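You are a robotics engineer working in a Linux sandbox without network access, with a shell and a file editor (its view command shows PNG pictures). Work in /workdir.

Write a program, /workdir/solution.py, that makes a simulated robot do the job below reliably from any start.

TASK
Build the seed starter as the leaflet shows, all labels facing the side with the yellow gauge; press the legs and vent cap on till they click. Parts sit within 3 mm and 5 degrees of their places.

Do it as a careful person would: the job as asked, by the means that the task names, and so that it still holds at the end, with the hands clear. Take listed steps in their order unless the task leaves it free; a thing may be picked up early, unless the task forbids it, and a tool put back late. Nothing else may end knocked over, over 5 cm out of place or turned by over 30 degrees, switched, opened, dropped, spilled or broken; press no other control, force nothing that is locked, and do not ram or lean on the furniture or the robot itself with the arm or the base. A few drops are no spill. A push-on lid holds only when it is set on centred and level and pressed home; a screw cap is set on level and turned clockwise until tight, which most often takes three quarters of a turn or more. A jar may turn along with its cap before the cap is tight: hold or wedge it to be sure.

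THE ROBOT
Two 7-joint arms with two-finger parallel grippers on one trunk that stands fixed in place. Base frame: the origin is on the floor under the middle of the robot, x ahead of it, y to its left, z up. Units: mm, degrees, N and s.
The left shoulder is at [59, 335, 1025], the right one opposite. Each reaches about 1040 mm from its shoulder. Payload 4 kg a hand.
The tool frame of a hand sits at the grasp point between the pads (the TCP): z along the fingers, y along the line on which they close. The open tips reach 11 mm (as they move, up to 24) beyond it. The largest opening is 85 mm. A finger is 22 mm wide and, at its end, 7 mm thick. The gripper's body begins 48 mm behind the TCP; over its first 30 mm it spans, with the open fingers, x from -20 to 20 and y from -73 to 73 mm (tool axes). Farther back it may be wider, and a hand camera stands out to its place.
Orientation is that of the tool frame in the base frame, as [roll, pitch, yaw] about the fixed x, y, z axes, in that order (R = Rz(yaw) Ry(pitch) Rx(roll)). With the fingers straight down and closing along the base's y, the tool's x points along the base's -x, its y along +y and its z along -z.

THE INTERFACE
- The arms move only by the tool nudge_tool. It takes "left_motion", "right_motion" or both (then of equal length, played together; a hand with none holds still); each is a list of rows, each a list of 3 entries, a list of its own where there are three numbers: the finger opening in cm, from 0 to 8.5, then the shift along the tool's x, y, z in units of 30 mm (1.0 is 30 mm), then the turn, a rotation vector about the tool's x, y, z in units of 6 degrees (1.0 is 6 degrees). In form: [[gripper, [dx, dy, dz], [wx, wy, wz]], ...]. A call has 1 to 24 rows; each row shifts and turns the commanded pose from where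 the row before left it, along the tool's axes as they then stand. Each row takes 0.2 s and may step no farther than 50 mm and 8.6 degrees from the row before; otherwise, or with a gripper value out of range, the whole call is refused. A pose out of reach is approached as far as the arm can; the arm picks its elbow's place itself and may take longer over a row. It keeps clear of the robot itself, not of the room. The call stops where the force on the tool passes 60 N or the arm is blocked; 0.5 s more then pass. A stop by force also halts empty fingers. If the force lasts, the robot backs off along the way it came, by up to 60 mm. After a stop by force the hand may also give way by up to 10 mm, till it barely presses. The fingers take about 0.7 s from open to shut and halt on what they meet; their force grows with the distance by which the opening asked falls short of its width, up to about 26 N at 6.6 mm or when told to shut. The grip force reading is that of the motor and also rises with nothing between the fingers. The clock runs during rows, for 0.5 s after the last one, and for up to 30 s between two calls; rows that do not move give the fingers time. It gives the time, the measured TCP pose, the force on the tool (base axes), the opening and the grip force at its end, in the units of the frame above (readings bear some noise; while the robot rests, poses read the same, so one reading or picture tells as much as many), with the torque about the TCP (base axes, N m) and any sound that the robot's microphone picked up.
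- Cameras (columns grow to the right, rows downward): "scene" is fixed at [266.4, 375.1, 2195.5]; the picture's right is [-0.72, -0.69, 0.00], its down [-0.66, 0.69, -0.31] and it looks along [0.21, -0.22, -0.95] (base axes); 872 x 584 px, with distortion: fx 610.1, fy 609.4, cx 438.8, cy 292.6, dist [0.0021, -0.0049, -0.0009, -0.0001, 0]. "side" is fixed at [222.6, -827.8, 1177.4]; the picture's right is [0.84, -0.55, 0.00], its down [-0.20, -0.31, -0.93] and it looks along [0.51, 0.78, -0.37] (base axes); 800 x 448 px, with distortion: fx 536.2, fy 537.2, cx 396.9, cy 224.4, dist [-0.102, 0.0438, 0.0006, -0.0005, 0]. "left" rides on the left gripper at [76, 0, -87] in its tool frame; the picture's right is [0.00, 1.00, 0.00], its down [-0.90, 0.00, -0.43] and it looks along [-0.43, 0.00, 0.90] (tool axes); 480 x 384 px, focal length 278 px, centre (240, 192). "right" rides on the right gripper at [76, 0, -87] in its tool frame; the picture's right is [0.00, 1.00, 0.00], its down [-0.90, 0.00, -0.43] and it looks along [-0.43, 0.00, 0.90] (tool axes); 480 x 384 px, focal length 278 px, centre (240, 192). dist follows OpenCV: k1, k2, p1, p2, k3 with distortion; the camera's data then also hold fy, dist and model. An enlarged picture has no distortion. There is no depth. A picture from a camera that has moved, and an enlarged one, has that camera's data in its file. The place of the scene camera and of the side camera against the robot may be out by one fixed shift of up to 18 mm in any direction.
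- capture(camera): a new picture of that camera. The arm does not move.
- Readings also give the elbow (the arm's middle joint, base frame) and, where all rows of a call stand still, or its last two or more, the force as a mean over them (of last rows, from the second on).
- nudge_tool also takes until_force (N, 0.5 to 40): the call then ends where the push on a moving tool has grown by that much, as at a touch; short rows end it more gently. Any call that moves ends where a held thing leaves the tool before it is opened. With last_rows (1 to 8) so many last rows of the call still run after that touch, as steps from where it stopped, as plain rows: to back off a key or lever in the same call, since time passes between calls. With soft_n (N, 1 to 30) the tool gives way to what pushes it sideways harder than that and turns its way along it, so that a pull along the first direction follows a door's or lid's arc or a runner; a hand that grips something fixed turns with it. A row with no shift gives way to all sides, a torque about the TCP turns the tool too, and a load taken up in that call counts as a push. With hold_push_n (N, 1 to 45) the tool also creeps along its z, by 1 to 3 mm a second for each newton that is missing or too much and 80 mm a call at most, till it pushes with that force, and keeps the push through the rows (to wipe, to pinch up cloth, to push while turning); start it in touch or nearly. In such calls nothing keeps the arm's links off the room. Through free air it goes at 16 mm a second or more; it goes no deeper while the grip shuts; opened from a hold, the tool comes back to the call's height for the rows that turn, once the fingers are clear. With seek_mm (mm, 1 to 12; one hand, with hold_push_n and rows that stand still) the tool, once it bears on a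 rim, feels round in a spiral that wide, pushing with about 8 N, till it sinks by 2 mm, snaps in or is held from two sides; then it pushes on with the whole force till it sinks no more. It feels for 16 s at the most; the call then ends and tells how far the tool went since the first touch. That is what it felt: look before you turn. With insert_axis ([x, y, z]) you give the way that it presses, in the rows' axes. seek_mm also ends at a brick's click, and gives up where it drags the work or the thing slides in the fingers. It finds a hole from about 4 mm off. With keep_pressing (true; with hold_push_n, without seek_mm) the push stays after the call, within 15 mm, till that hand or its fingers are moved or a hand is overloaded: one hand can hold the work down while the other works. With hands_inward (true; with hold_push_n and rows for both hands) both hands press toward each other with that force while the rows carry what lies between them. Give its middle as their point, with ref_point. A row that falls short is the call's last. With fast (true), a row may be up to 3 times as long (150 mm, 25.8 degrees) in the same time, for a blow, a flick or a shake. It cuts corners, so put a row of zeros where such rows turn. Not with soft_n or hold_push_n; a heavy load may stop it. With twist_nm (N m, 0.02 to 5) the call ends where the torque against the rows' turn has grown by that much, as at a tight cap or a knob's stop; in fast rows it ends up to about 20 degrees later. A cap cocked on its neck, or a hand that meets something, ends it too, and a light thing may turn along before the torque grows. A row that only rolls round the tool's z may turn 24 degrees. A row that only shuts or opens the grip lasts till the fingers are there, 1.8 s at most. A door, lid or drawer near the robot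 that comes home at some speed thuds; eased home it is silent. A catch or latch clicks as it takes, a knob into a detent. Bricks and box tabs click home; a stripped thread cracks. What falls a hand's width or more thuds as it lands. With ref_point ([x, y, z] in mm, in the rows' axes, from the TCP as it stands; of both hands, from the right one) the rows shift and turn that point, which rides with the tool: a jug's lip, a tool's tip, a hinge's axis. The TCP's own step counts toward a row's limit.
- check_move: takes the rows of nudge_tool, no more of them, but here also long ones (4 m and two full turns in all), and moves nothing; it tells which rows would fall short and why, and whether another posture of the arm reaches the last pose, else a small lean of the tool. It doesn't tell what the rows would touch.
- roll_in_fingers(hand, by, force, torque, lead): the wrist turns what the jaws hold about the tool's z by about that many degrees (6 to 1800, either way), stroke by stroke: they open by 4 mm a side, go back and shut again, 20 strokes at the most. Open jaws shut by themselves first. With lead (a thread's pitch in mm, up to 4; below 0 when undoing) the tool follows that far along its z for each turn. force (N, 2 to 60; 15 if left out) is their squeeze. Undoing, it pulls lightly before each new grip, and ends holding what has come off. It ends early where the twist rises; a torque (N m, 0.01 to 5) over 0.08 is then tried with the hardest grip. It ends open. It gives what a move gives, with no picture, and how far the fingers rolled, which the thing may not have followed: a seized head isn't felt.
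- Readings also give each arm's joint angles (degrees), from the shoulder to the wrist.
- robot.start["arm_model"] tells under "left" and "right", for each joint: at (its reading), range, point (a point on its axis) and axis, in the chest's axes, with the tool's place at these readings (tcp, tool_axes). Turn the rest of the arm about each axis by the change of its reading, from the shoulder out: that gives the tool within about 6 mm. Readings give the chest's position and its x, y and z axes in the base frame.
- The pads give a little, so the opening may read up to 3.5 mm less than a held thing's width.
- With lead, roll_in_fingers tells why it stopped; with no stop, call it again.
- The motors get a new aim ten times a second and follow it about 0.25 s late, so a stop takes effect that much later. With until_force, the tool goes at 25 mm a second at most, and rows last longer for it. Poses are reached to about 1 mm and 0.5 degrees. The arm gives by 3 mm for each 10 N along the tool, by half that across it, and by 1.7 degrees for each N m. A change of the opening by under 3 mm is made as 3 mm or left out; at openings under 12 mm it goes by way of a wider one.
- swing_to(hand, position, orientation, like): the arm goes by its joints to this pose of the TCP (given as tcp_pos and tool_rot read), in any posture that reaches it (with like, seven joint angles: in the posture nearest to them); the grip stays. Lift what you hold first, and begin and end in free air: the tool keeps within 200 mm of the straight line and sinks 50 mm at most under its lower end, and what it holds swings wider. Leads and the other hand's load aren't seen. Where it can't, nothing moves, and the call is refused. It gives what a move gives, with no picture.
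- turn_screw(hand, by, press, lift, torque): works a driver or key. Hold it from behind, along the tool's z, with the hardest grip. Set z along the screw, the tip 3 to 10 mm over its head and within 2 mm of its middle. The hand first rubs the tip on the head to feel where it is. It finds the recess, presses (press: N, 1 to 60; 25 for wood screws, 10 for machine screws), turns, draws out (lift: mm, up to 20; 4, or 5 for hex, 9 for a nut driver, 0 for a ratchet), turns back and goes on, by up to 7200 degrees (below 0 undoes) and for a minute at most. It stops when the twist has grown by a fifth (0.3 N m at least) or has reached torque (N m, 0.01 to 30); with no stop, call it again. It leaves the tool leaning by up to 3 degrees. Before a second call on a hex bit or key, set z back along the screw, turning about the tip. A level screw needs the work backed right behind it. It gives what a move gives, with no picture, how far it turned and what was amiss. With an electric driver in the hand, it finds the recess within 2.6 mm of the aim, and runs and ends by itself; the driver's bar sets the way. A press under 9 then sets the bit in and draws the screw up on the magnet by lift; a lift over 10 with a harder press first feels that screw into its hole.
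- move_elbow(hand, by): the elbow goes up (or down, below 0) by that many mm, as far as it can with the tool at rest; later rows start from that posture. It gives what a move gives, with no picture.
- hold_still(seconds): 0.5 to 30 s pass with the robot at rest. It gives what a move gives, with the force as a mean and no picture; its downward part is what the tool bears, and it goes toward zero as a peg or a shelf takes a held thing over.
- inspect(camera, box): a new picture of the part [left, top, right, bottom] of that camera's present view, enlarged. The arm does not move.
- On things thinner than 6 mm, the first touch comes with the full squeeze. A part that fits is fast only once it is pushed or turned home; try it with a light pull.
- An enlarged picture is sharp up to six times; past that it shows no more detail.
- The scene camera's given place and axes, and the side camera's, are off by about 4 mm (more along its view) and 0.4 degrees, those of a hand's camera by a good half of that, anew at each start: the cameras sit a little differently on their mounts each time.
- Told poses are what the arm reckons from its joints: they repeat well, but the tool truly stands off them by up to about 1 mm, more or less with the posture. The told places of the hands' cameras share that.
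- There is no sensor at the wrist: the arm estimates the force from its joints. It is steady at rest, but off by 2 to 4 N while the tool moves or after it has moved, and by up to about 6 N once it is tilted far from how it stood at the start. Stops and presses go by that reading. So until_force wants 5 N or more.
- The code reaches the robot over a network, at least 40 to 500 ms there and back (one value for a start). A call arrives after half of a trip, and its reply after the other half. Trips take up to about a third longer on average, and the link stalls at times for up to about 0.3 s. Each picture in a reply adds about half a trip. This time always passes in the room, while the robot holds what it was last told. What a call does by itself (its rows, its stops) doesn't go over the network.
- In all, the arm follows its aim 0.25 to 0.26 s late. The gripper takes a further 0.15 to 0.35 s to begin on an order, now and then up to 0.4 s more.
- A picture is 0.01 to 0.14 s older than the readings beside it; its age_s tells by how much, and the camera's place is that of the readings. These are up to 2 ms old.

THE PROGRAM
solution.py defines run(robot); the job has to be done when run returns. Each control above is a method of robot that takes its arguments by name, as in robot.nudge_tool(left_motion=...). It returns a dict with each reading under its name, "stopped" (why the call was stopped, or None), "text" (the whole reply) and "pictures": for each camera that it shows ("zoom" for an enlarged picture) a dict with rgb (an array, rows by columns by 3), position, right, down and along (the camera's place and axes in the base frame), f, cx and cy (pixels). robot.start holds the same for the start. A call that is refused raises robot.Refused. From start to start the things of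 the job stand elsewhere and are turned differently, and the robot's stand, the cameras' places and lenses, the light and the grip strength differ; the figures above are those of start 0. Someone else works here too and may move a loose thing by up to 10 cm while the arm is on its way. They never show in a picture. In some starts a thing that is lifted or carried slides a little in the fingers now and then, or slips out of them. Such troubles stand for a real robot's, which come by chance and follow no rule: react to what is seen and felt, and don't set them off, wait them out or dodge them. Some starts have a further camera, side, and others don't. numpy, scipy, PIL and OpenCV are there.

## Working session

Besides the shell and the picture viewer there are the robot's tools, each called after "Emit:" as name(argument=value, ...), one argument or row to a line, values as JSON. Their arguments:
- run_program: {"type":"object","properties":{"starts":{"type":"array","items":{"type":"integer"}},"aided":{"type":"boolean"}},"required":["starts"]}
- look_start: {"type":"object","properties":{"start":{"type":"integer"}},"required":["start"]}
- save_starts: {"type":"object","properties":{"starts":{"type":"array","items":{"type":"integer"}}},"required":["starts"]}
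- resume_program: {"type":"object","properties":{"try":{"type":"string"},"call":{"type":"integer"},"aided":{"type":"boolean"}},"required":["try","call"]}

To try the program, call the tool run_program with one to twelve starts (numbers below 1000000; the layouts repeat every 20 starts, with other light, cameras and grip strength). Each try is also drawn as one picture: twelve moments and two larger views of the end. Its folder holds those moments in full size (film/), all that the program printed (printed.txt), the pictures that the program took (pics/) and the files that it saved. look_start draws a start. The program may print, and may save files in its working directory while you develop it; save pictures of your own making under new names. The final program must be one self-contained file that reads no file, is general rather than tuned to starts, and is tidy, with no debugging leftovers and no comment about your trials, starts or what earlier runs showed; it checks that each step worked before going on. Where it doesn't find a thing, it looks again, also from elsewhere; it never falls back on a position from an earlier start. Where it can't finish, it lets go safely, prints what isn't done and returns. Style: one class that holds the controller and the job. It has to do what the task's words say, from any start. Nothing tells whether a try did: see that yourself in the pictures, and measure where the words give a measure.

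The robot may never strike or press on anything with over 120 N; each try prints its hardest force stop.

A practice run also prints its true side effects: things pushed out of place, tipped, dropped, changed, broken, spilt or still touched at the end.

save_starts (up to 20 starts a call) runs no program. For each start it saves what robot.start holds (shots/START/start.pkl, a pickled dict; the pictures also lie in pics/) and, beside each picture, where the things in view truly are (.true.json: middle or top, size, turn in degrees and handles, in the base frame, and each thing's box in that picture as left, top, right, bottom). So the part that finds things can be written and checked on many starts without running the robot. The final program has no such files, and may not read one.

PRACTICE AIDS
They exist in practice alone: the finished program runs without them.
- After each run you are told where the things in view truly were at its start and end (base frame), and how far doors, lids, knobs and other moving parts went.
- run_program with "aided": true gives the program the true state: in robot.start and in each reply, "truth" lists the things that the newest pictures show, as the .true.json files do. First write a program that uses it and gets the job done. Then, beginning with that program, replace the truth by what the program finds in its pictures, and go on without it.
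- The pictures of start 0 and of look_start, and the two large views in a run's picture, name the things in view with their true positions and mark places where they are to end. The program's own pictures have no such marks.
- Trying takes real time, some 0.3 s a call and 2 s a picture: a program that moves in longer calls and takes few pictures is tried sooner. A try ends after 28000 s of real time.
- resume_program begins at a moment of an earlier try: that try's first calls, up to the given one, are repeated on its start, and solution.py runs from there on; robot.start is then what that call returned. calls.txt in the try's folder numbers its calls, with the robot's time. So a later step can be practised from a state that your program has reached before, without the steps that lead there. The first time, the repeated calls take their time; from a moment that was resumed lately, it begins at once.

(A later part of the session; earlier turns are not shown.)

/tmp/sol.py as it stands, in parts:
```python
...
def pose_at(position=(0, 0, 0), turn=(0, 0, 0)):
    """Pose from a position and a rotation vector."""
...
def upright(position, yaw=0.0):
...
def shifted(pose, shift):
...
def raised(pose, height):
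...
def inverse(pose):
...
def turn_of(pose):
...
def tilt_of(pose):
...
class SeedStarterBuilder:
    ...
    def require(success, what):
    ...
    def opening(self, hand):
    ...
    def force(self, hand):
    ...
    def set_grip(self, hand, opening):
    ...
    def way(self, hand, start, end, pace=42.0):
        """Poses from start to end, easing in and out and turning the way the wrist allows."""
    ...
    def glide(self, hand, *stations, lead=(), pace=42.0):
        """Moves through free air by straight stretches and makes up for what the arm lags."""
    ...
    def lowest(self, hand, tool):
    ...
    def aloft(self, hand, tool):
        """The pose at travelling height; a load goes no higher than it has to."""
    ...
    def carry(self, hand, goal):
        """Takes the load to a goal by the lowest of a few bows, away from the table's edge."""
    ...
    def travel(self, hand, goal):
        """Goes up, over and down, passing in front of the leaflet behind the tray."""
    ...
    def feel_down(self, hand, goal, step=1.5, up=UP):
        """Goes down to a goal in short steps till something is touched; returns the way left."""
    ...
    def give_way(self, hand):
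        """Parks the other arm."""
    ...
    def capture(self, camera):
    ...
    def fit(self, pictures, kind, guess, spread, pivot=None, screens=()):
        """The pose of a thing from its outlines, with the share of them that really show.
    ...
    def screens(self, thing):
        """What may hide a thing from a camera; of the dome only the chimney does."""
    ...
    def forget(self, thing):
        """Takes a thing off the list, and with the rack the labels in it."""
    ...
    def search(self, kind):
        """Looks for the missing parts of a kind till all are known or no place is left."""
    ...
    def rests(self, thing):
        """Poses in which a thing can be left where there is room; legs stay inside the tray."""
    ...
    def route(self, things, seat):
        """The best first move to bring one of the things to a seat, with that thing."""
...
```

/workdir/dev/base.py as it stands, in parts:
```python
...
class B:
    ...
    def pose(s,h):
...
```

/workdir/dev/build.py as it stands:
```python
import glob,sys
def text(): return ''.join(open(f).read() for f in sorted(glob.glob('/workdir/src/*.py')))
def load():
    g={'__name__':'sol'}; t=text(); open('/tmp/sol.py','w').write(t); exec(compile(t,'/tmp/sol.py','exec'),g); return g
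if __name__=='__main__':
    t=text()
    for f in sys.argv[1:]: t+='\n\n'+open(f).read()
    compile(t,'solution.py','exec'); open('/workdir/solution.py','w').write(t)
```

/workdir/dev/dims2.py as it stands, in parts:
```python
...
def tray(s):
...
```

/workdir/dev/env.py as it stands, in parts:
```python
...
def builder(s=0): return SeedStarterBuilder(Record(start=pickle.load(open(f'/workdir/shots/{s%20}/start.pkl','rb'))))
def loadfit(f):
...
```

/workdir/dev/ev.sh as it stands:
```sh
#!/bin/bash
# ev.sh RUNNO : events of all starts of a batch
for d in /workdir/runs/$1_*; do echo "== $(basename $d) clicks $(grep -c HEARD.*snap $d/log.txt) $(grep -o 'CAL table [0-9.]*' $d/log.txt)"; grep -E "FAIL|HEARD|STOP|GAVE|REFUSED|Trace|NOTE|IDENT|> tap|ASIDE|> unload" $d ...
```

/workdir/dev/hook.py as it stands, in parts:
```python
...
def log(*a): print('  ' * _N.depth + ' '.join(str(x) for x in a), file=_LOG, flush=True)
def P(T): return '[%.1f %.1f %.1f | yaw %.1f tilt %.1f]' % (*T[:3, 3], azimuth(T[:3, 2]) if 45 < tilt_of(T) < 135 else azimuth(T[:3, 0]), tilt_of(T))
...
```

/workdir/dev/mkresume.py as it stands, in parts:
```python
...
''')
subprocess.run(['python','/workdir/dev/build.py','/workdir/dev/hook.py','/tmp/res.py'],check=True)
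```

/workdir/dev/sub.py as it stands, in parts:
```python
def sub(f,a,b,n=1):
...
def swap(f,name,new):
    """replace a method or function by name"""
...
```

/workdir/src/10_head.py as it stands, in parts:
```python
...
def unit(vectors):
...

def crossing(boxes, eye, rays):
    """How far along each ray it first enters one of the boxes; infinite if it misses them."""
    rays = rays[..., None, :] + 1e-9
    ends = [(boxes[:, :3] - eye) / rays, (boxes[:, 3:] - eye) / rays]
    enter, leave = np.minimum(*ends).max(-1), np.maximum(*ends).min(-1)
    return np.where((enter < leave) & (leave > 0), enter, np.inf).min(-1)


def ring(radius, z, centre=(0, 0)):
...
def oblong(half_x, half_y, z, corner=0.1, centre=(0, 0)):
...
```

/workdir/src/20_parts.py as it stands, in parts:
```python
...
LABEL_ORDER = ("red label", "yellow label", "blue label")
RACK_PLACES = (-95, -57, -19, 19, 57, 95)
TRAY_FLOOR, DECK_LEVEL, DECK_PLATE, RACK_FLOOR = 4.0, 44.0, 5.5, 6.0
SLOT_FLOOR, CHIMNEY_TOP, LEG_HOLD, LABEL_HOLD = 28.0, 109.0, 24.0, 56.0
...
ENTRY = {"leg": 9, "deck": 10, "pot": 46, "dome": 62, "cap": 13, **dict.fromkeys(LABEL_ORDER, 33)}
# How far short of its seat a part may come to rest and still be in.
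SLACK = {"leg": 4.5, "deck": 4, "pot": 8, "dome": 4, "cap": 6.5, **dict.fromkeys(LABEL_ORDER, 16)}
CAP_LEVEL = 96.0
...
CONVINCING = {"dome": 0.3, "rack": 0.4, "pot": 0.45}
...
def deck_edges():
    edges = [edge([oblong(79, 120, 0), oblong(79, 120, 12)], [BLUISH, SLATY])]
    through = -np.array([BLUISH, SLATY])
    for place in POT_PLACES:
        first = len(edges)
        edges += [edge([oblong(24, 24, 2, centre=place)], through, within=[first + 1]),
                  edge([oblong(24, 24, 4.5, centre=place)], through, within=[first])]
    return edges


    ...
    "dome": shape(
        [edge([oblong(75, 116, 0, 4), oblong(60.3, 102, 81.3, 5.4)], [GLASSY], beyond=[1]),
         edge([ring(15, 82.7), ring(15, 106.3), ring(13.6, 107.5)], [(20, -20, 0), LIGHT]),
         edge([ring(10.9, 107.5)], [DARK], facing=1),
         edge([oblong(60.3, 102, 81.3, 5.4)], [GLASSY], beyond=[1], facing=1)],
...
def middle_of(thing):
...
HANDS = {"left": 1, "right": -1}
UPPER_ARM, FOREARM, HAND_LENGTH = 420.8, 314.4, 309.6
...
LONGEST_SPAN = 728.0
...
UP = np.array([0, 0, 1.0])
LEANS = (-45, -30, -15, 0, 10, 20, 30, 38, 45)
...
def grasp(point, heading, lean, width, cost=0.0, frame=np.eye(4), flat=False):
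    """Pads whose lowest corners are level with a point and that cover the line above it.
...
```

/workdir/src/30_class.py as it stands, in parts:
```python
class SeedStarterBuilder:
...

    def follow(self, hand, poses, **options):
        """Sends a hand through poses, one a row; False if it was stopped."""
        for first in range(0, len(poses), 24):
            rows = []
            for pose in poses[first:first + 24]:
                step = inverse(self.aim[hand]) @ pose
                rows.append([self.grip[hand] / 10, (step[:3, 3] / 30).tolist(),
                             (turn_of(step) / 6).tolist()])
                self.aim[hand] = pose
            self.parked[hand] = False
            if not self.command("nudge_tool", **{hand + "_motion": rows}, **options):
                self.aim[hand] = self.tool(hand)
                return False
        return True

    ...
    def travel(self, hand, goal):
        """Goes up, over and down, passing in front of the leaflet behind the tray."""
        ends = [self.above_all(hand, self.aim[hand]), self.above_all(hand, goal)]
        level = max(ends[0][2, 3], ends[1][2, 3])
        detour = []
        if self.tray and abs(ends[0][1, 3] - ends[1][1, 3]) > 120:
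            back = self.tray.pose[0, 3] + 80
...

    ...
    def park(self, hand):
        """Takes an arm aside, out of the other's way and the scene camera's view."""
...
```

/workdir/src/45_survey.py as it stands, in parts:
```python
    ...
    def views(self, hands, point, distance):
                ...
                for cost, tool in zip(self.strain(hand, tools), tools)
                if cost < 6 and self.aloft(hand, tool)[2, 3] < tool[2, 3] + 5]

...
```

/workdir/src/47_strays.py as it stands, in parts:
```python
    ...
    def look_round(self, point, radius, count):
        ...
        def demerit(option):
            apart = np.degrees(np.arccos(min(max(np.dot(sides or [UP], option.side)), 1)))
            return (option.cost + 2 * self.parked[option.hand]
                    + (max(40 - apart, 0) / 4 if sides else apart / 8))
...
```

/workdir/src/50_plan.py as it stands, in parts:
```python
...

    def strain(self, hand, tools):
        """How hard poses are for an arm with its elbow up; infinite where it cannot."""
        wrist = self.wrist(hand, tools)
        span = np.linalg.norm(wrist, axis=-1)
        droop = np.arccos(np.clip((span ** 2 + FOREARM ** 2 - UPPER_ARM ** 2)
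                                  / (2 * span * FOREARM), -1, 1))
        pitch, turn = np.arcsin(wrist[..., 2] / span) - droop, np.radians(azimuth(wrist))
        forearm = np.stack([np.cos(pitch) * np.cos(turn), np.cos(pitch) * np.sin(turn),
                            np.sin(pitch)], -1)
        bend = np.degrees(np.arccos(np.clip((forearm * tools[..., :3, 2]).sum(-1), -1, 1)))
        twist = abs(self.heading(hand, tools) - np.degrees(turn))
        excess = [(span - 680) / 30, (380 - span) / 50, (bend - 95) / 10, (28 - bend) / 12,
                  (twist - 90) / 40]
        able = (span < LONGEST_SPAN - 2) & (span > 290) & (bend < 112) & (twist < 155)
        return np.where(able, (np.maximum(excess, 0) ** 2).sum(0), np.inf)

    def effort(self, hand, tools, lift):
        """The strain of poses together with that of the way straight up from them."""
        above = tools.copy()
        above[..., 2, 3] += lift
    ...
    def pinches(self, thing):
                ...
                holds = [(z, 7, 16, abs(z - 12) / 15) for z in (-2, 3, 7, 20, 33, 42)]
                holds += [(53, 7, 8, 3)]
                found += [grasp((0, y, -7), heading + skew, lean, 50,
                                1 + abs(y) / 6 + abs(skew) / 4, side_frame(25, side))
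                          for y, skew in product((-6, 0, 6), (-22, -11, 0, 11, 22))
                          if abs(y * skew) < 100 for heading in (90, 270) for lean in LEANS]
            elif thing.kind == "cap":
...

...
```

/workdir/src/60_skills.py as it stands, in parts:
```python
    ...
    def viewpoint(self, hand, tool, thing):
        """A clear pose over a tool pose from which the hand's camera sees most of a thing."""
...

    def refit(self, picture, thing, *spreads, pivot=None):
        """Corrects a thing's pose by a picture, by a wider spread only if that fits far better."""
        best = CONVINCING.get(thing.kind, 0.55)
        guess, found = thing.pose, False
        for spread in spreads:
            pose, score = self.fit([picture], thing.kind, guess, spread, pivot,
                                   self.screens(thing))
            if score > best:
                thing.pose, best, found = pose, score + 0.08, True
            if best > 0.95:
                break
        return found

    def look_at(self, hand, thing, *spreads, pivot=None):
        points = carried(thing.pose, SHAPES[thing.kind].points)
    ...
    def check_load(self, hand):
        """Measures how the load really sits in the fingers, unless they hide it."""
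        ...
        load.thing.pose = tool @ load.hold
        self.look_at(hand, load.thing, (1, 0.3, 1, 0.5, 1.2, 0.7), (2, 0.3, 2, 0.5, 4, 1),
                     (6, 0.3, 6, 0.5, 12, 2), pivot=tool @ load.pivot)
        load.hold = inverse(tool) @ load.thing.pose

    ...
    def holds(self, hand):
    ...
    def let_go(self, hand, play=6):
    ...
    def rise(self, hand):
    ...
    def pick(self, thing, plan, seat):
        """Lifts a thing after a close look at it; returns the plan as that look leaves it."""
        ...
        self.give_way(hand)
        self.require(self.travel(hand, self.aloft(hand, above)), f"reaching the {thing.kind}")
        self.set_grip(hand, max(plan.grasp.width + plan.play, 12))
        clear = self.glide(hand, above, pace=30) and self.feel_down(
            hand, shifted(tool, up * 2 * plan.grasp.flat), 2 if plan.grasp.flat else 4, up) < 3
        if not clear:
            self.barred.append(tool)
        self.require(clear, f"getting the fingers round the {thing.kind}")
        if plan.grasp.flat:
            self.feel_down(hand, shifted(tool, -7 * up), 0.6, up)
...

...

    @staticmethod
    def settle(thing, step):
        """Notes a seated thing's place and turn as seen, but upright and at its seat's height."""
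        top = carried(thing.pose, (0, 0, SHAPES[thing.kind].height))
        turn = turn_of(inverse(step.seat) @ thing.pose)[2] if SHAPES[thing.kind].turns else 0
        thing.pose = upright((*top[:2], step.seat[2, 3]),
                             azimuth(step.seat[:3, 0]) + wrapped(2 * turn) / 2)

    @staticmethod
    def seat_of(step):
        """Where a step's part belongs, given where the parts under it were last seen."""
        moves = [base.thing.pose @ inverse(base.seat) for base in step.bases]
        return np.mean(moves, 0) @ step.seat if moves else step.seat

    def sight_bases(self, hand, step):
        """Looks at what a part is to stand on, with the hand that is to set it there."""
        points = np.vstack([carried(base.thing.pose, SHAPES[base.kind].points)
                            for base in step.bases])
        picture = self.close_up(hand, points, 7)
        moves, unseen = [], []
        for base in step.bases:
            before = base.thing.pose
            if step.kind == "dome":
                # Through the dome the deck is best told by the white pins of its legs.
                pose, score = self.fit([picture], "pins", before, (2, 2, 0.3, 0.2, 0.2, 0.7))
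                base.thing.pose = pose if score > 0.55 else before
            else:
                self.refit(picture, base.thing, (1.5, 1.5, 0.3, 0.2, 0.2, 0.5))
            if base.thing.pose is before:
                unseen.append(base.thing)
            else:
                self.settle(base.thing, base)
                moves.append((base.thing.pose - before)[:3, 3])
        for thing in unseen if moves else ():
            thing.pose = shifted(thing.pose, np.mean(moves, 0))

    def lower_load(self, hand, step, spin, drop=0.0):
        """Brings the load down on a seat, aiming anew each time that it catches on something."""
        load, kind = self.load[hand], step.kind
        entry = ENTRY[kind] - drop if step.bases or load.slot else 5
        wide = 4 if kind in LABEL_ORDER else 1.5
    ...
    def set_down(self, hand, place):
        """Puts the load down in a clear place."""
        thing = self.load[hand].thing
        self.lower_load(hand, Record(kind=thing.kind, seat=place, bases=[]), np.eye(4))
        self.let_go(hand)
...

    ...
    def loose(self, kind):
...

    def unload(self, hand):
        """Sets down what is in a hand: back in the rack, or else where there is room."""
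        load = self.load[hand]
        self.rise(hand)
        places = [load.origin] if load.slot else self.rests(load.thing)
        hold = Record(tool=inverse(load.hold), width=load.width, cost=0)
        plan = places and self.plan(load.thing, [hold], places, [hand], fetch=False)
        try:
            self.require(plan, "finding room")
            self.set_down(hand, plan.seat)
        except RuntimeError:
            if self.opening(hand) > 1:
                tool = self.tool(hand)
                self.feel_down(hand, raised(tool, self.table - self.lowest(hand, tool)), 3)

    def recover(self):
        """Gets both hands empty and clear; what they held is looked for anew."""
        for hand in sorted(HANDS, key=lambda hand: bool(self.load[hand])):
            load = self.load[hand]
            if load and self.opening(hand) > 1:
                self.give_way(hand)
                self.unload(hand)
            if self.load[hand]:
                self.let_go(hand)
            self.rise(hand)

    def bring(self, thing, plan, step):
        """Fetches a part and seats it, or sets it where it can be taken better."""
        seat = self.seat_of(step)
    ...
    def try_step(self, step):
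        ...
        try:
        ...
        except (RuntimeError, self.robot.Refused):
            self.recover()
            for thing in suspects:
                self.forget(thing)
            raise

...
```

```bash
cd /workdir && cat > /tmp/e1.py <<'E'
import sys; sys.path.insert(0,'/workdir/dev')
from sub import *
swap('src/50_plan.py','strain','''
    def strain(self, hand, tools):
        """How hard poses are for an arm with its elbow up; infinite where it cannot."""
        wrist = self.wrist(hand, tools)
        span = np.linalg.norm(wrist, axis=-1)
        droop = np.arccos(np.clip((span ** 2 + FOREARM ** 2 - UPPER_ARM ** 2)
                                  / (2 * span * FOREARM), -1, 1))
        pitch = (np.arcsin(wrist[..., 2] / span) - droop)[..., None]
        outward = unit(wrist * (1, 1, 0))
        forearm, across = np.cos(pitch) * outward + np.sin(pitch) * UP, np.cross(UP, outward)
        hinge = unit(np.cross(forearm, tools[..., :3, 2]))
        roll, bend, twist = (angle_between(*pair) for pair in (
            (hinge, across), (forearm, tools[..., :3, 2]), (hinge, -tools[..., :3, 1])))
        excess = [(span - 680) / 30, (380 - span) / 50, (roll - 55) / 15, (bend - 95) / 10,
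                  (28 - bend) / 10, (twist - 90) / 40]
        able = ((span < LONGEST_SPAN - 2) & (span > 290) & (roll < 90) & (bend < 112)
                & (twist < 155))
        return np.where(able, (np.maximum(excess, 0) ** 2).sum(0), np.inf)
''')
sub('src/10_head.py','''def crossing(''','''def angle_between(first, second):
    return np.degrees(np.arccos(np.clip((first * second).sum(-1), -1, 1)))


def crossing(''')
sub('src/47_strays.py','''            apart = np.degrees(np.arccos(min(max(np.dot(sides or [UP], option.side)), 1)))
''','''            apart = angle_between(np.array(sides or [UP]), option.side).min()
''')
sub('src/45_survey.py','if cost < 6 and self.aloft','if cost < 3 and self.aloft')
# posture
sub('src/30_class.py','''        """Goes up, over and down, passing in front of the leaflet behind the tray."""
''','''        """Goes up, over and down, passing in front of the leaflet behind the tray."""
        if self.tangled(hand):
            self.park(hand)
''')
sub('src/30_class.py','''    def follow(self''','''    def tangled(self, hand):
        """Whether an arm's wrist has turned over, so that it lacks its usual range."""
        roll, bend = self.readings[hand + "_joint angles"][4:6]
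        return abs(roll) > 110 or bend < 0

    def follow(self''')
# deck and dome models
sub('src/20_parts.py','oblong(79, 120, 0), oblong(79, 120, 12)]','oblong(79.7, 120.6, 0), oblong(79.7, 120.6, 13)]')
sub('src/20_parts.py','oblong(24, 24, 2, centre=place)','oblong(24.3, 24.3, 3, centre=place)')
sub('src/20_parts.py','oblong(24, 24, 4.5, centre=place)','oblong(24.3, 24.3, 6.6, centre=place)')
sub('src/20_parts.py','4.0, 44.0, 5.5, 6.0','4.0, 44.0, 6.5, 6.0')
sub('src/20_parts.py','oblong(60.3, 102, 81.3, 5.4)','oblong(60.3, 102, 82.5, 5.4)',0)
sub('src/20_parts.py','ring(15, 82.7), ring(15, 106.3), ring(13.6, 107.5)','ring(15, 84), ring(15, 107.5), ring(13.6, 108.7)')
sub('src/20_parts.py','ring(10.9, 107.5)','ring(10.9, 108.7)')
# pinches of a lying leg
sub('src/50_plan.py','''                holds += [(53, 7, 8, 3)]
''','')
sub('src/50_plan.py','''                          for y, skew in product((-6, 0, 6), (-22, -11, 0, 11, 22))
                          if abs(y * skew) < 100 for heading in (90, 270) for lean in LEANS]''','''                          for y, skew in product((-6, 0, 6), (-15, -8, 0, 8, 15))
                          if y * skew <= 0 for heading in (90, 270) for lean in LEANS]''')
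E
python /tmp/e1.py && python -c "
import pickle; s=pickle.load(open('shots/0/start.pkl','rb')); print([k for k in s])" && (for g in "0 1 2 3 4" "5 6 7 8 9" "10 11 12 13 14" "15 16 17 18 19"; do OMP_NUM_THREADS=1 python dev/t_plan.py $g > "/tmp/p_${g:0:2}.txt" & done; wait; cat /tmp/p_*.txt | sort -n); nproc
```

```text
['stopped', 'text', 'time_s', 'left_tcp_pos', 'left_tool_rot', 'left_ft_force', 'left_wrist_torque', 'left_grip_width', 'left_grip_force', 'left_joint angles', 'left_elbow', 'right_tcp_pos', 'right_tool_rot', 'right_ft_force', 'right_wrist_torque', 'right_grip_width', 'right_grip_force', 'right_joint angles', 'right_elbow', 'chest position', 'chest axes', 'pictures', 'arm_model']
0 [715.  17.] leg:R7.2/0w50A leg:R6.6/10w50A leg:R6.5/0w50A pot:L5.3/45Dw50 red:L4.4/45w2 t90
1 [615. -32.] leg:R5.8/10p5w16 t10
2 [517. 121.]  t9
3 [665.  68.] leg:R5.2/0p5w16 pot:L4.9/30w50A t12
4 [615. 120.]  t8
5 [566. -32.]  t10
6 [616.  71.] leg:R5.4/0w50A t30
7 [612.  69.] leg:R5.6/0w50A t29
8 [567.  71.] leg:L7.3/0w16A leg:L5.7/20w50A leg:R13.0/-15w50A t113
9 [514.  17.] leg:L9.6/10w16A t23
10 [564.  18.] leg:R4.1/10p10w16 leg:L8.1/0w50A leg:L6.4/10w50A t74
11 [617.  70.] leg:R6.0/0w50A leg:L10.0/10w50A t71
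12 [715. 118.]  t6
13 [711.  67.] leg:L5.7/10w50A leg:L6.2/20w50A pot:L4.4/30Dw50 t39
14 [665. -79.] leg:R6.5/30w16A leg:R7.1/20w16A pot:R4.1/45Dw50 t33
15 [715.  72.] leg:R9.6/38w50A leg:R9.2/20w16A pot:L4.3/30Dw50 t52
16 [718.  69.] leg:R7.6/10w50A pot:L4.1/20w50 pot:L4.9/30Dw50 red:L4.0/38w2 t26
17 [516.  22.] leg:R4.1/0w16 t9
18 [565.  71.] leg:R8.2/10w50A leg:L7.2/10w50A leg:L6.2/10p5w16 t95
19 [716.  68.] leg:L5.9/45w16A pot:R4.0/38Dw50 t17
2
```

```bash
cd /workdir && cat > dev/t_refit.py <<'E'
import sys,re; sys.path.insert(0,'dev')
from env import *
b=builder(0); kind=sys.argv[1]
for d in sorted(glob.glob('runs/%s_*'%sys.argv[2])):
    L=open(d+'/log.txt').read().split('\n'); tab=[l for l in L if 'CAL table' in l][0].split()[2]; o=[]
    for i,l in enumerate(L):
        m=re.match(r' *(f\d+) %s '%kind,l)
        if m and re.search(sys.argv[3],L[i-1]):
            f=loadfit(f'{d}/{m[1]}.pkl'); p,s=b.fit([f.pic],kind,f.guess,f.spread,f.pivot,f.screens)
            o.append('%s %.1f>%.1f t%.1f s%.2f'%(m[1],f.pose[2,3]-float(tab),p[2,3]-float(tab),tilt_of(p),s))
    print(d[-2:],' | '.join(o[:5]))
E
python dev/t_refit.py deck 016 "check_seat"; python dev/t_refit.py deck 016 "> pick"; echo dome; python dev/t_refit.py dome 016 "check_seat"; python dev/t_refit.py dome 016 "> pick"
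```

```text
20 f073 46.5>44.4 t0.2 s0.80
23 f070 45.5>43.0 t0.1 s0.88
26 f070 46.0>43.9 t0.2 s0.81
28 f073 46.9>44.6 t0.9 s0.92
31 f073 46.4>44.2 t0.7 s0.81 | f084 45.4>43.2 t0.9 s0.84
34 f068 47.4>45.1 t1.1 s0.93 | f080 46.6>44.6 t0.7 s0.82 | f092 46.7>44.8 t0.8 s0.85 | f104 46.2>44.1 t0.4 s0.77
35 
38 f075 46.0>43.5 t0.7 s0.87
20 f038 11.6>11.6 t4.0 s0.88 | f067 12.8>10.9 t2.8 s0.87
23 f038 8.4>7.5 t2.1 s0.94 | f064 13.4>11.2 t0.2 s0.88
26 f045 11.1>10.5 t3.5 s1.00 | f062 14.6>12.3 t0.5 s0.90
28 f067 13.1>11.1 t8.6 s0.89
31 f065 15.4>13.2 t2.7 s0.85
34 f062 16.0>13.8 t2.2 s0.95
35 
38 f067 15.5>13.1 t0.2 s0.81
dome
20 f176 50.7>49.5 t1.7 s0.95 | f186 48.9>48.3 t0.7 s0.88
23 f184 52.3>51.1 t0.2 s0.91
26 f147 51.7>50.5 t0.5 s0.91
28 
31 f173 51.3>50.2 t0.2 s0.82
34 f301 52.3>51.1 t2.2 s0.94 | f319 51.0>52.3 t2.0 s0.85
35 
38 f154 48.8>47.6 t0.9 s0.91
20 f171 -0.3>-1.3 t0.6 s0.93 | f177 48.3>47.5 t1.5 s0.83
23 f179 0.1>-0.8 t0.3 s0.80
26 f142 1.5>0.5 t0.1 s0.77
28 
31 f075 -0.2>-0.2 t0.9 s0.35 | f160 1.0>-0.1 t0.2 s0.84
34 f106 -0.3>-0.3 t0.1 s0.52 | f178 0.5>-0.1 t0.1 s0.74 | f206 1.3>0.2 t0.1 s0.73 | f234 1.6>0.5 t0.3 s0.86 | f262 1.7>0.6 t0.3 s0.88
35 
38 f082 -0.7>-0.7 t0.1 s0.97 | f149 0.2>-1.0 t0.5 s0.80
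```

```bash
cd /workdir && cat > dev/t_inhand.py <<'E'
import sys,re; sys.path.insert(0,'dev')
from env import *
b=builder(0); kind=sys.argv[1]; spreads=eval(sys.argv[3])
for d in sorted(glob.glob('runs/%s_*'%sys.argv[2])):
    L=open(d+'/log.txt').read().split('\n')
    for i,l in enumerate(L):
        m=re.match(r' *(f\d+) %s '%kind,l)
        if m and 'check_load' in L[i-1] and 'lower_load' in L[i-2]:
            f=loadfit(f'{d}/{m[1]}.pkl'); o=[]
            for sp in spreads:
                p,s=b.fit([f.pic],kind,f.guess,sp,f.pivot,f.screens); dd=inverse(f.pivot)@p@inverse(f.guess)@f.pivot
                o.append('%.2f x%.1f z%.1f p%.1f y%.1f'%(s,dd[0,3],dd[2,3],turn_of(dd)[1],turn_of(dd)[2]))
            print(d[-2:],m[1],' | '.join(o))
E
python dev/t_inhand.py pot 016 "[(1,.3,1,.2,.2,.7),(3,.3,3,.2,.2,1),(6,.3,6,.3,10,2)]" | awk 'NR%2==1 || $1==20 || $1==23'
```

```text
20 f076 0.93 x0.6 z1.7 p-0.2 y0.1 | 0.93 x0.6 z1.7 p-0.2 y0.1 | 0.93 x0.6 z1.7 p-0.2 y0.1
20 f080 0.56 x0.3 z0.5 p-0.0 y-0.1 | 0.57 x0.3 z0.7 p-0.0 y-0.2 | 0.73 x0.5 z-0.5 p-6.8 y-0.2
20 f104 0.85 x0.2 z0.1 p0.0 y0.1 | 0.85 x0.2 z0.1 p0.0 y0.1 | 0.83 x0.2 z0.1 p0.5 y0.2
20 f107 0.70 x0.0 z0.3 p-0.0 y-0.1 | 0.82 x-0.5 z2.8 p-0.0 y0.2 | 0.67 x-0.3 z1.9 p0.6 y-0.5
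20 f114 0.69 x0.8 z1.1 p-0.0 y-0.2 | 0.70 x0.8 z1.2 p-0.0 y-0.2 | 0.63 x1.1 z-0.3 p-6.5 y-0.1
20 f121 0.93 x0.2 z1.3 p0.0 y-0.0 | 0.93 x0.2 z1.3 p-0.0 y-0.1 | 0.93 x0.2 z1.3 p-0.0 y-0.0
20 f125 0.79 x-0.3 z2.1 p0.3 y0.3 | 0.79 x-0.3 z2.2 p0.3 y0.3 | 0.80 x-0.4 z2.1 p0.5 y0.3
20 f131 0.74 x0.1 z2.3 p0.1 y0.1 | 0.75 x0.1 z2.3 p0.1 y0.1 | 0.74 x0.1 z2.3 p0.1 y0.2
23 f073 0.92 x0.4 z1.5 p-0.1 y-0.1 | 0.92 x0.4 z1.5 p-0.1 y-0.1 | 0.92 x0.4 z1.5 p-0.2 y-0.1
23 f078 0.69 x0.4 z1.6 p-0.0 y-0.2 | 0.69 x0.4 z1.6 p-0.1 y-0.2 | 0.69 x0.4 z1.6 p-0.1 y-0.1
23 f085 0.73 x0.0 z2.3 p-0.1 y0.2 | 0.73 x0.0 z2.3 p-0.1 y0.2 | 0.76 x-0.9 z-0.8 p6.3 y0.3
23 f109 0.79 x0.2 z2.6 p-0.0 y0.0 | 0.79 x0.2 z2.7 p-0.1 y0.0 | 0.77 x0.3 z2.9 p-1.0 y-0.0
23 f113 0.75 x0.0 z1.0 p0.2 y-0.2 | 0.74 x0.0 z1.1 p0.2 y-0.2 | 0.76 x-0.7 z-1.2 p4.6 y-0.1
23 f120 0.90 x0.4 z1.5 p0.2 y0.1 | 0.91 x0.4 z1.6 p0.2 y0.1 | 0.90 x0.4 z1.4 p0.3 y0.1
23 f124 0.81 x0.3 z2.2 p-0.0 y0.1 | 0.81 x0.3 z2.3 p-0.0 y0.1 | 0.81 x0.2 z2.2 p0.0 y0.0
23 f131 0.83 x0.2 z2.0 p0.1 y-0.1 | 0.83 x0.2 z2.1 p0.0 y-0.1 | 0.83 x0.2 z1.9 p1.1 y-0.1
23 f135 0.80 x0.4 z1.6 p-0.0 y0.2 | 0.80 x0.4 z1.7 p-0.0 y0.2 | 0.80 x0.4 z1.7 p-0.1 y0.2
26 f078 0.81 x0.1 z1.6 p-0.0 y0.1 | 0.82 x0.1 z1.6 p-0.0 y0.1 | 0.82 x0.1 z1.7 p-0.1 y0.2
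26 f093 0.91 x0.8 z2.0 p-0.1 y-0.1 | 0.91 x0.9 z2.0 p-0.1 y-0.1 | 0.91 x0.9 z2.0 p-0.2 y-0.1
26 f104 0.82 x0.8 z2.2 p-0.1 y0.0 | 0.82 x0.8 z2.3 p-0.1 y0.0 | 0.82 x0.8 z2.3 p-0.1 y0.0
28 f080 0.84 x-0.4 z1.4 p-0.1 y-0.2 | 0.85 x-0.3 z1.4 p-0.1 y-0.2 | 0.86 x-0.3 z1.5 p-0.2 y-0.1
31 f093 0.83 x-0.1 z1.3 p0.5 y0.1 | 0.83 x-0.1 z1.3 p0.4 y0.1 | 0.83 x-0.2 z1.1 p0.7 y0.1
31 f109 0.95 x0.5 z1.4 p-0.0 y-0.3 | 0.95 x0.5 z1.4 p-0.0 y-0.3 | 0.95 x0.5 z1.4 p-0.0 y-0.3
31 f120 0.84 x0.6 z1.7 p-0.0 y0.2 | 0.84 x0.6 z1.7 p-0.0 y0.2 | 0.84 x0.6 z1.7 p-0.0 y0.2
34 f114 0.80 x-0.7 z0.8 p-0.2 y-0.2 | 0.80 x-0.7 z0.8 p-0.2 y-0.2 | 0.80 x-0.7 z0.9 p-0.3 y-0.2
34 f127 0.95 x0.2 z2.3 p-0.3 y-0.2 | 0.95 x0.2 z2.3 p-0.3 y-0.2 | 0.95 x0.2 z2.4 p-0.5 y-0.2
34 f138 0.74 x0.3 z1.9 p-0.4 y-0.1 | 0.75 x0.3 z1.9 p-0.4 y-0.1 | 0.75 x0.3 z1.9 p-0.5 y-0.1
38 f084 0.73 x0.2 z1.3 p0.1 y-0.3 | 0.74 x0.2 z1.3 p0.0 y-0.3 | 0.74 x0.2 z1.3 p0.1 y-0.3
38 f098 0.84 x0.6 z1.3 p-0.2 y0.1 | 0.84 x0.7 z1.3 p-0.3 y0.1 | 0.84 x0.7 z1.4 p-0.3 y0.0
38 f113 0.81 x0.6 z1.4 p0.0 y-0.2 | 0.81 x0.7 z1.4 p0.0 y-0.2 | 0.81 x0.7 z1.4 p0.0 y-0.2
```

```bash
cd /workdir && cat > /tmp/e2.py <<'E'
import sys; sys.path.insert(0,'/workdir/dev')
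from sub import *
S='src/60_skills.py'
swap(S,'refit','''
    def refit(self, picture, thing, *spreads, pivot=None):
        """Corrects a thing's pose by a picture, by a wider spread only if that fits far better."""
        guess, least, found = thing.pose, CONVINCING.get(thing.kind, 0.55), False
        for spread in spreads:
            pose, score = self.fit([picture], thing.kind, guess, spread, pivot,
                                   self.screens(thing))
            if score > least:
                thing.pose, least, found = pose, score - 0.04, True
            least += 0.12
            if least > 0.95:
                break
        return found
''')
sub(S,'''        self.look_at(hand, load.thing, (1, 0.3, 1, 0.5, 1.2, 0.7), (2, 0.3, 2, 0.5, 4, 1),
                     (6, 0.3, 6, 0.5, 12, 2), pivot=tool @ load.pivot)
''','''        # A pot or the dome shows too little of a slight tilt, and hangs as it was taken.
        tilt = 0.1 if load.thing.kind in ("pot", "dome") else 1
        self.look_at(hand, load.thing, (1, 0.3, 1, 0.5 * tilt, 1.2 * tilt, 0.7),
                     (2, 0.3, 2, 0.5 * tilt, 4 * tilt, 1), (6, 0.3, 6, 0.5, 12, 2),
                     pivot=tool @ load.pivot)
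''')
sub(S,'''        clear = self.glide(hand, above, pace=30) and self.feel_down(
            hand, shifted(tool, up * 2 * plan.grasp.flat), 2 if plan.grasp.flat else 4, up) < 3
''','''        # Under the deck the finger tips may land on one of its slats.
        spare = 9 if thing.kind == "deck" else 3
        clear = self.glide(hand, above, pace=30) and self.feel_down(
            hand, shifted(tool, up * 2 * plan.grasp.flat), 2 if plan.grasp.flat else 4, up) < spare
''')
sub(S,'''        self.require(self.travel(hand, self.aloft(hand, above)), f"reaching the {thing.kind}")
        self.set_grip''','''        self.barred.append(tool)
        self.require(self.travel(hand, self.aloft(hand, above)), f"reaching the {thing.kind}")
        self.set_grip''')
sub(S,'''        if not clear:
            self.barred.append(tool)
''','')
swap(S,'lower_load','''
    @staticmethod
    def corner_first(seat, goal, side):
        """A way that dips a corner of the dome, draws it to the deck's rim and levels the rest."""
        corner = seat @ pose_at((-75, 116 * side, 0))
        stages = [(inward, 1) for inward in np.linspace(5, -2, 6)]
        stages += [(-2, dip) for dip in np.linspace(0.85, 0, 7)] + [(-1, 0), (0, 0)]
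        return [corner @ pose_at((inward, -side * inward, 2), (-3 * side * dip, -4.5 * dip, 0))
                @ inverse(corner) @ goal for inward, dip in stages]

    def lower_load(self, hand, step, spin, drop=0.0):
        """Brings the load down on a seat, aiming anew each time that it catches on something."""
        load, kind = self.load[hand], step.kind
        entry = ENTRY[kind] - drop if step.bases or load.slot else 5
        wide, side = 4 if kind in LABEL_ORDER else 1.5, HANDS[hand]
        for nudge in ((0, 0), (0, 0), (0, wide), (0, -wide), (1.5, 0), (-1.5, 0)):
            goal = self.seat_of(step) @ spin @ inverse(load.hold)
            view = (self.viewpoint(hand, goal, step.bases[0].thing) if len(step.bases) == 1
                    else self.aloft(hand, goal))
            self.require(self.carry(hand, view), f"carrying the {kind}")
            self.check_load(hand)
            if step.bases:
                self.sight_bases(hand, step)
            seat = shifted(self.seat_of(step), (*nudge, drop))
            goal = seat @ spin @ inverse(load.hold)
            first, *rest = (self.corner_first(seat, goal, side) if kind == "dome" and step.bases
                            else [goal])
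            over = self.aloft(hand, first)
            lead = self.way(hand, self.aim[hand], raised(over, max(
                self.aim[hand][2, 3] - over[2, 3], 0)), 30)
            self.require(self.glide(hand, raised(first, entry + 7), lead=lead, pace=30),
                         f"bringing the {kind} down")
            pace, beyond, short = 2.5 if entry > 20 else 1.2, 0 if drop else 5, np.inf
            if not rest or (self.feel_down(hand, first, pace) < 3.5 and self.follow(hand, rest)):
                short = self.feel_down(hand, raised(goal, -beyond), pace) - beyond
            self.require(self.holds(hand), f"keeping hold of the {kind}")
            if short < SLACK[kind]:
                return
            self.rise(hand)
            side = -side
        raise RuntimeError(f"fitting the {kind} in")
''')
sub('src/20_parts.py','"pot": 8, "dome": 4, "cap": 6.5, **dict.fromkeys(LABEL_ORDER, 16)}','"pot": 8, "dome": 2.2, "cap": 6.5,\n         **dict.fromkeys(LABEL_ORDER, 16)}')
sub(S,'''        thing = self.load[hand].thing
        self.lower_load(hand, Record(kind=thing.kind, seat=place, bases=[]), np.eye(4))''','''        thing = self.load[hand].thing
        self.lower_load(hand, Record(kind=thing.kind, seat=place, bases=[]), np.eye(4))''')
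swap(S,'unload','''
    def unload(self, hand):
        """Sets down what is in a hand, where it came from or where there is room, if it can."""
        load = self.load[hand]
        self.give_way(hand)
        self.rise(hand)
        places = [load.origin] if load.slot or load.thing.kind == "deck" else self.rests(load.thing)
        hold = Record(tool=inverse(load.hold), width=load.width, cost=0)
        plan = places and self.plan(load.thing, [hold], places, [hand], fetch=False)
        try:
            self.require(plan, "finding room")
            self.set_down(hand, plan.seat)
            load.thing.slot = load.slot
            return True
        except RuntimeError:
            if self.opening(hand) > 1:
                tool = self.tool(hand)
                self.feel_down(hand, raised(tool, self.table - self.lowest(hand, tool)), 3)
            return False
''')
swap(S,'recover','''
    def recover(self):
        """Gets both hands empty and clear; tells whether a load was set down in a known place."""
        known = False
        for hand in sorted(HANDS, key=lambda hand: bool(self.load[hand])):
            if self.load[hand]:
                self.set_grip(hand, 0)
                known = self.opening(hand) > 1 and self.unload(hand)
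            if self.load[hand]:
                self.let_go(hand)
            self.rise(hand)
        return known
''')
sub(S,'''            self.recover()
            for thing in suspects:
                self.forget(thing)
''','''            for thing in () if self.recover() else suspects:
                self.forget(thing)
''')
E
python /tmp/e2.py; cat >> dev/hook.py <<'E'
_gl = _B.glide
def _gl2(self, hand, *st, **k):
    r = _gl(self, hand, *st, **k)
    if not r: log('GLIDE', hand, 'to', P(st[-1]), 'at', P(self.tool(hand)), 'F', self.force(hand), 'j', self.readings[hand + '_joint angles'], self.readings['text'].split('\n')[0][:150])
    return r
_B.glide = _gl2
_hd = _B.holds
def _hd2(self, hand):
    r = _hd(self, hand)
    if not r: log('  not held: w', self.opening(hand))
    return r
_B.holds = _hd2
_tg = _B.tangled
def _tg2(self, hand):
    r = _tg(self, hand)
    if r: log('TANGLED', hand, self.readings[hand + '_joint angles'])
    return r
_B.tangled = _tg2
E
sed -i 's/FAIL|HEARD/FAIL|GLIDE|TANGLED|HEARD/; s/|NOTE|IDENT/|IDENT/' dev/ev.sh
cat > /tmp/x.py <<'E'
def _go(b):
    step = [s for s in b.steps if s.kind == 'dome'][0]
    thing = b.loose('dome')[0]
    plan, _ = b.route([thing], b.seat_of(step)); seat = b.seat_of(step)
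    plan = b.pick(thing, plan, seat); hand = plan.hand; spin = inverse(seat) @ plan.seat
    load = b.load[hand]
    b.carry(hand, b.aloft(hand, b.seat_of(step) @ spin @ inverse(load.hold)))
    for n, (ex, ey, ew) in enumerate([(0,0,0),(0,0,0),(3,0,0),(-3,0,0),(0,3,0),(0,-3,0),(0,0,.8),(0,0,-.8),(3,3,0),(3,-3,0),(-4,4,0),(-4,-4,0),(0,0,1.5),(0,0,-1.5),(0,0,0)]):
        b.check_load(hand); b.sight_bases(hand, step)
        tr = {t['name']: t for t in (_N.truth or [])}
        log('TRUTH', [(k, v.get('middle'), v.get('turn')) for k, v in tr.items() if 'dome' in k or 'deck' in k], 'est', middle_of(thing).round(1), P(thing.pose), P(step.bases[0].thing.pose))
        seat = b.seat_of(step) @ upright((ex, ey, 0), ew); goal = seat @ spin @ inverse(load.hold)
        first, *rest = b.corner_first(seat, goal, HANDS[hand] * (-1 if n == 1 else 1))
        b.glide(hand, raised(first, 69), pace=30)
        s1 = b.feel_down(hand, first, 2.5); F = []
        if s1 < 3.5:
            for a, c in ((0, 5), (5, 12), (12, 14)): b.follow(hand, rest[a:c]); F.append(b.force(hand).round(0))
            s2 = b.feel_down(hand, raised(goal, -5), 2.5) - 5
        else: s2 = 99
        b.capture(hand)
        log('RESULT', (ex, ey, ew), '%.1f %.1f' % (s1, s2), *F, [(t['name'], t.get('middle'), t.get('turn')) for t in _N.truth if 'dome' in t['name'] or 'deck' in t['name']])
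        b.rise(hand)
E
python - <<'E'
import json,glob
print(json.load(open(glob.glob('/workdir/shots/14/pics/*scene*.true.json')[0]))[:2] if True else '')
E
ls runs/016_start34/state*; python dev/mkresume.py 016_start34 522 /tmp/x.py
```

```text
runs/016_start34/state119.pkl
runs/016_start34/state160.pkl
runs/016_start34/state210.pkl
runs/016_start34/state287.pkl
runs/016_start34/state308.pkl
runs/016_start34/state330.pkl
runs/016_start34/state350.pkl
runs/016_start34/state371.pkl
runs/016_start34/state391.pkl
runs/016_start34/state411.pkl
runs/016_start34/state432.pkl
runs/016_start34/state44.pkl
runs/016_start34/state450.pkl
runs/016_start34/state468.pkl
runs/016_start34/state487.pkl
runs/016_start34/state505.pkl
runs/016_start34/state522.pkl
runs/016_start34/state85.pkl
runs/016_start34/state939.pklTraceback (most recent call last):
  File "<stdin>", line 2, in <module>
KeyError: slice(None, 2, None)
```

```bash
cd /workdir && python - <<'E'
import json,glob
d=json.load(open(glob.glob('/workdir/shots/14/pics/*scene*.true.json')[0])); print(str(d)[:700])
E
grep -n "truth" dev/*.py | head
```

```text
{'time_s': 0.0, 'things': [{'name': 'pot deck', 'centre': [773.0, -480.0, 760.0], 'size': [241.0, 159.0, 13.0], 'yaw': -77.0, 'tilt': 3, 'foot_top_z': [746.0, 774.0], 'box': [384, 106, 463, 204]}, {'name': 'sown pot', 'centre': [580.0, 378.0, 770.0], 'size': [50.0, 50.0, 61.0], 'yaw': 83.0, 'tilt': 0, 'foot_top_z': [740.0, 801.0], 'box': [314, 492, 346, 527]}, {'name': 'sown pot', 'centre': [497.0, 33.0, 770.0], 'size': [50.0, 50.0, 61.0], 'yaw': 42.0, 'tilt': 0, 'foot_top_z': [740.0, 801.0], 'box': [421, 365, 448, 392]}, {'name': 'sown pot', 'centre': [520.0, 132.0, 770.0], 'size': [50.0, 50.0, 61.0], 'yaw': -179.0, 'tilt': 0, 'foot_top_z': [740.0, 801.0], 'box': [392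, 400, 420, 430]}, {'na
dev/hook.py:4:_LOG = open('log.txt', 'w'); _B = SeedStarterBuilder; _N = Record(calls=0, pics=0, fits=0, depth=0, truth=None, quiet=False)
dev/hook.py:38:            if r.get('truth') and n in ('capture', 'inspect'): _N.truth = r['truth']
dev/t_scene.py:20:    truth=json.load(open(f'shots/{s}/pics/000_scene.true.json'))['things']
dev/t_scene.py:27:            for t in truth:
dev/t_stock.py:17:    truth=json.load(open(f'shots/{s}/pics/000_scene.true.json'))['things']
dev/t_stock.py:24:            for t in truth:
dev/t_stock.py:31:    for t in truth:
```

```bash
cd /workdir && python - <<'E'
t=open('/tmp/x.py').read()
t=t.replace("    thing = b.loose('dome')[0]\n","    thing = b.loose('dome')[0]; step.seat = raised(step.seat, 1)\n    def T():\n        tr = _N.truth or []; tr = tr.get('things', []) if isinstance(tr, dict) else tr\n        return [(t['name'][-4:], t['centre'], t['yaw'], t['tilt']) for t in tr if 'dome' in t['name'] or 'deck' in t['name']]\n")
t=t.replace("        tr = {t['name']: t for t in (_N.truth or [])}\n","")
t=t.replace("[(k, v.get('middle'), v.get('turn')) for k, v in tr.items() if 'dome' in k or 'deck' in k]","T()")
t=t.replace("[(t['name'], t.get('middle'), t.get('turn')) for t in _N.truth if 'dome' in t['name'] or 'deck' in t['name']]","T()")
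open('/tmp/x.py','w').write(t)
E
cp /tmp/x.py dev/x_dome.py; python dev/mkresume.py 016_start34 522 /tmp/x.py
```

```text
(no output)
```

Emit:
resume_program(
  try="016_start34",
  call=522,
  aided=true,
)

```text
start 34: the program ran to its end; ended at 1318 s after 192 calls; force stops 0; side effects: starter dome is still touched; picture: runs/017_start34/film.png
truly, at the start (base frame, mm): pot deck middle [773.0, -480.0, 760.0], turned -77.0 degrees; sown pot middle [580.0, 378.0, 770.0], turned 83.0 degrees; sown pot middle [497.0, 33.0, 770.0], turned 42.0 degrees; sown pot middle [520.0, 132.0, 770.0], turned -179.0 degrees; sown pot middle [598.0, 126.0, 770.0], turned -162.0 degrees; sown pot middle [559.0, 218.0, 770.0], turned -110.0 degrees; sown pot middle [833.0, 66.0, 770.0], turned -125.0 degrees; red pot label middle [603.0, -438.0, 786.0], turned -93.0 degrees; yellow pot label middle [610.0, -324.0, 786.0], turned -93.0 degrees; blue pot label middle [605.0, -400.0, 786.0], turned -93.0 degrees; red pot label middle [608.0, -362.0, 786.0], turned -93.0 degrees; yellow pot label middle [601.0, -476.0, 786.0], turned -93.0 degrees; blue pot label middle [599.0, -513.0, 786.0], turned -93.0 degrees; humidity dome middle [779.0, 275.0, 794.0], turned -53.0 degrees; deck leg middle [813.0, -63.0, 748.0], turned -160.0 degrees; deck leg middle [500.0, -236.0, 748.0], turned 4.0 degrees
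truly, at the end (base frame, mm): pot deck middle [664.0, -78.0, 791.0], turned 89.0 degrees; sown pot middle [628.0, -139.0, 774.0], turned -91.0 degrees; sown pot middle [699.0, -139.0, 774.0], turned 89.0 degrees; sown pot middle [629.0, -19.0, 774.0], turned -90.0 degrees; sown pot middle [700.0, -79.0, 774.0], turned -90.0 degrees; sown pot middle [628.0, -79.0, 774.0], turned 90.0 degrees; sown pot middle [701.0, -19.0, 774.0], turned -90.0 degrees; red pot label middle [629.0, -18.0, 812.0], turned -91.0 degrees; yellow pot label middle [701.0, -79.0, 812.0], turned -91.0 degrees; blue pot label middle [699.0, -139.0, 812.0], turned -91.0 degrees; red pot label middle [701.0, -19.0, 812.0], turned -90.0 degrees; yellow pot label middle [628.0, -79.0, 812.0], turned -90.0 degrees; blue pot label middle [628.0, -140.0, 812.0], turned -91.0 degrees; humidity dome middle [663.0, -81.0, 922.0], turned -92.0 degrees; deck leg middle [615.0, 23.0, 769.0], turned 14.0 degrees; deck leg middle [714.0, -182.0, 769.0], turned -1.0 degrees
```

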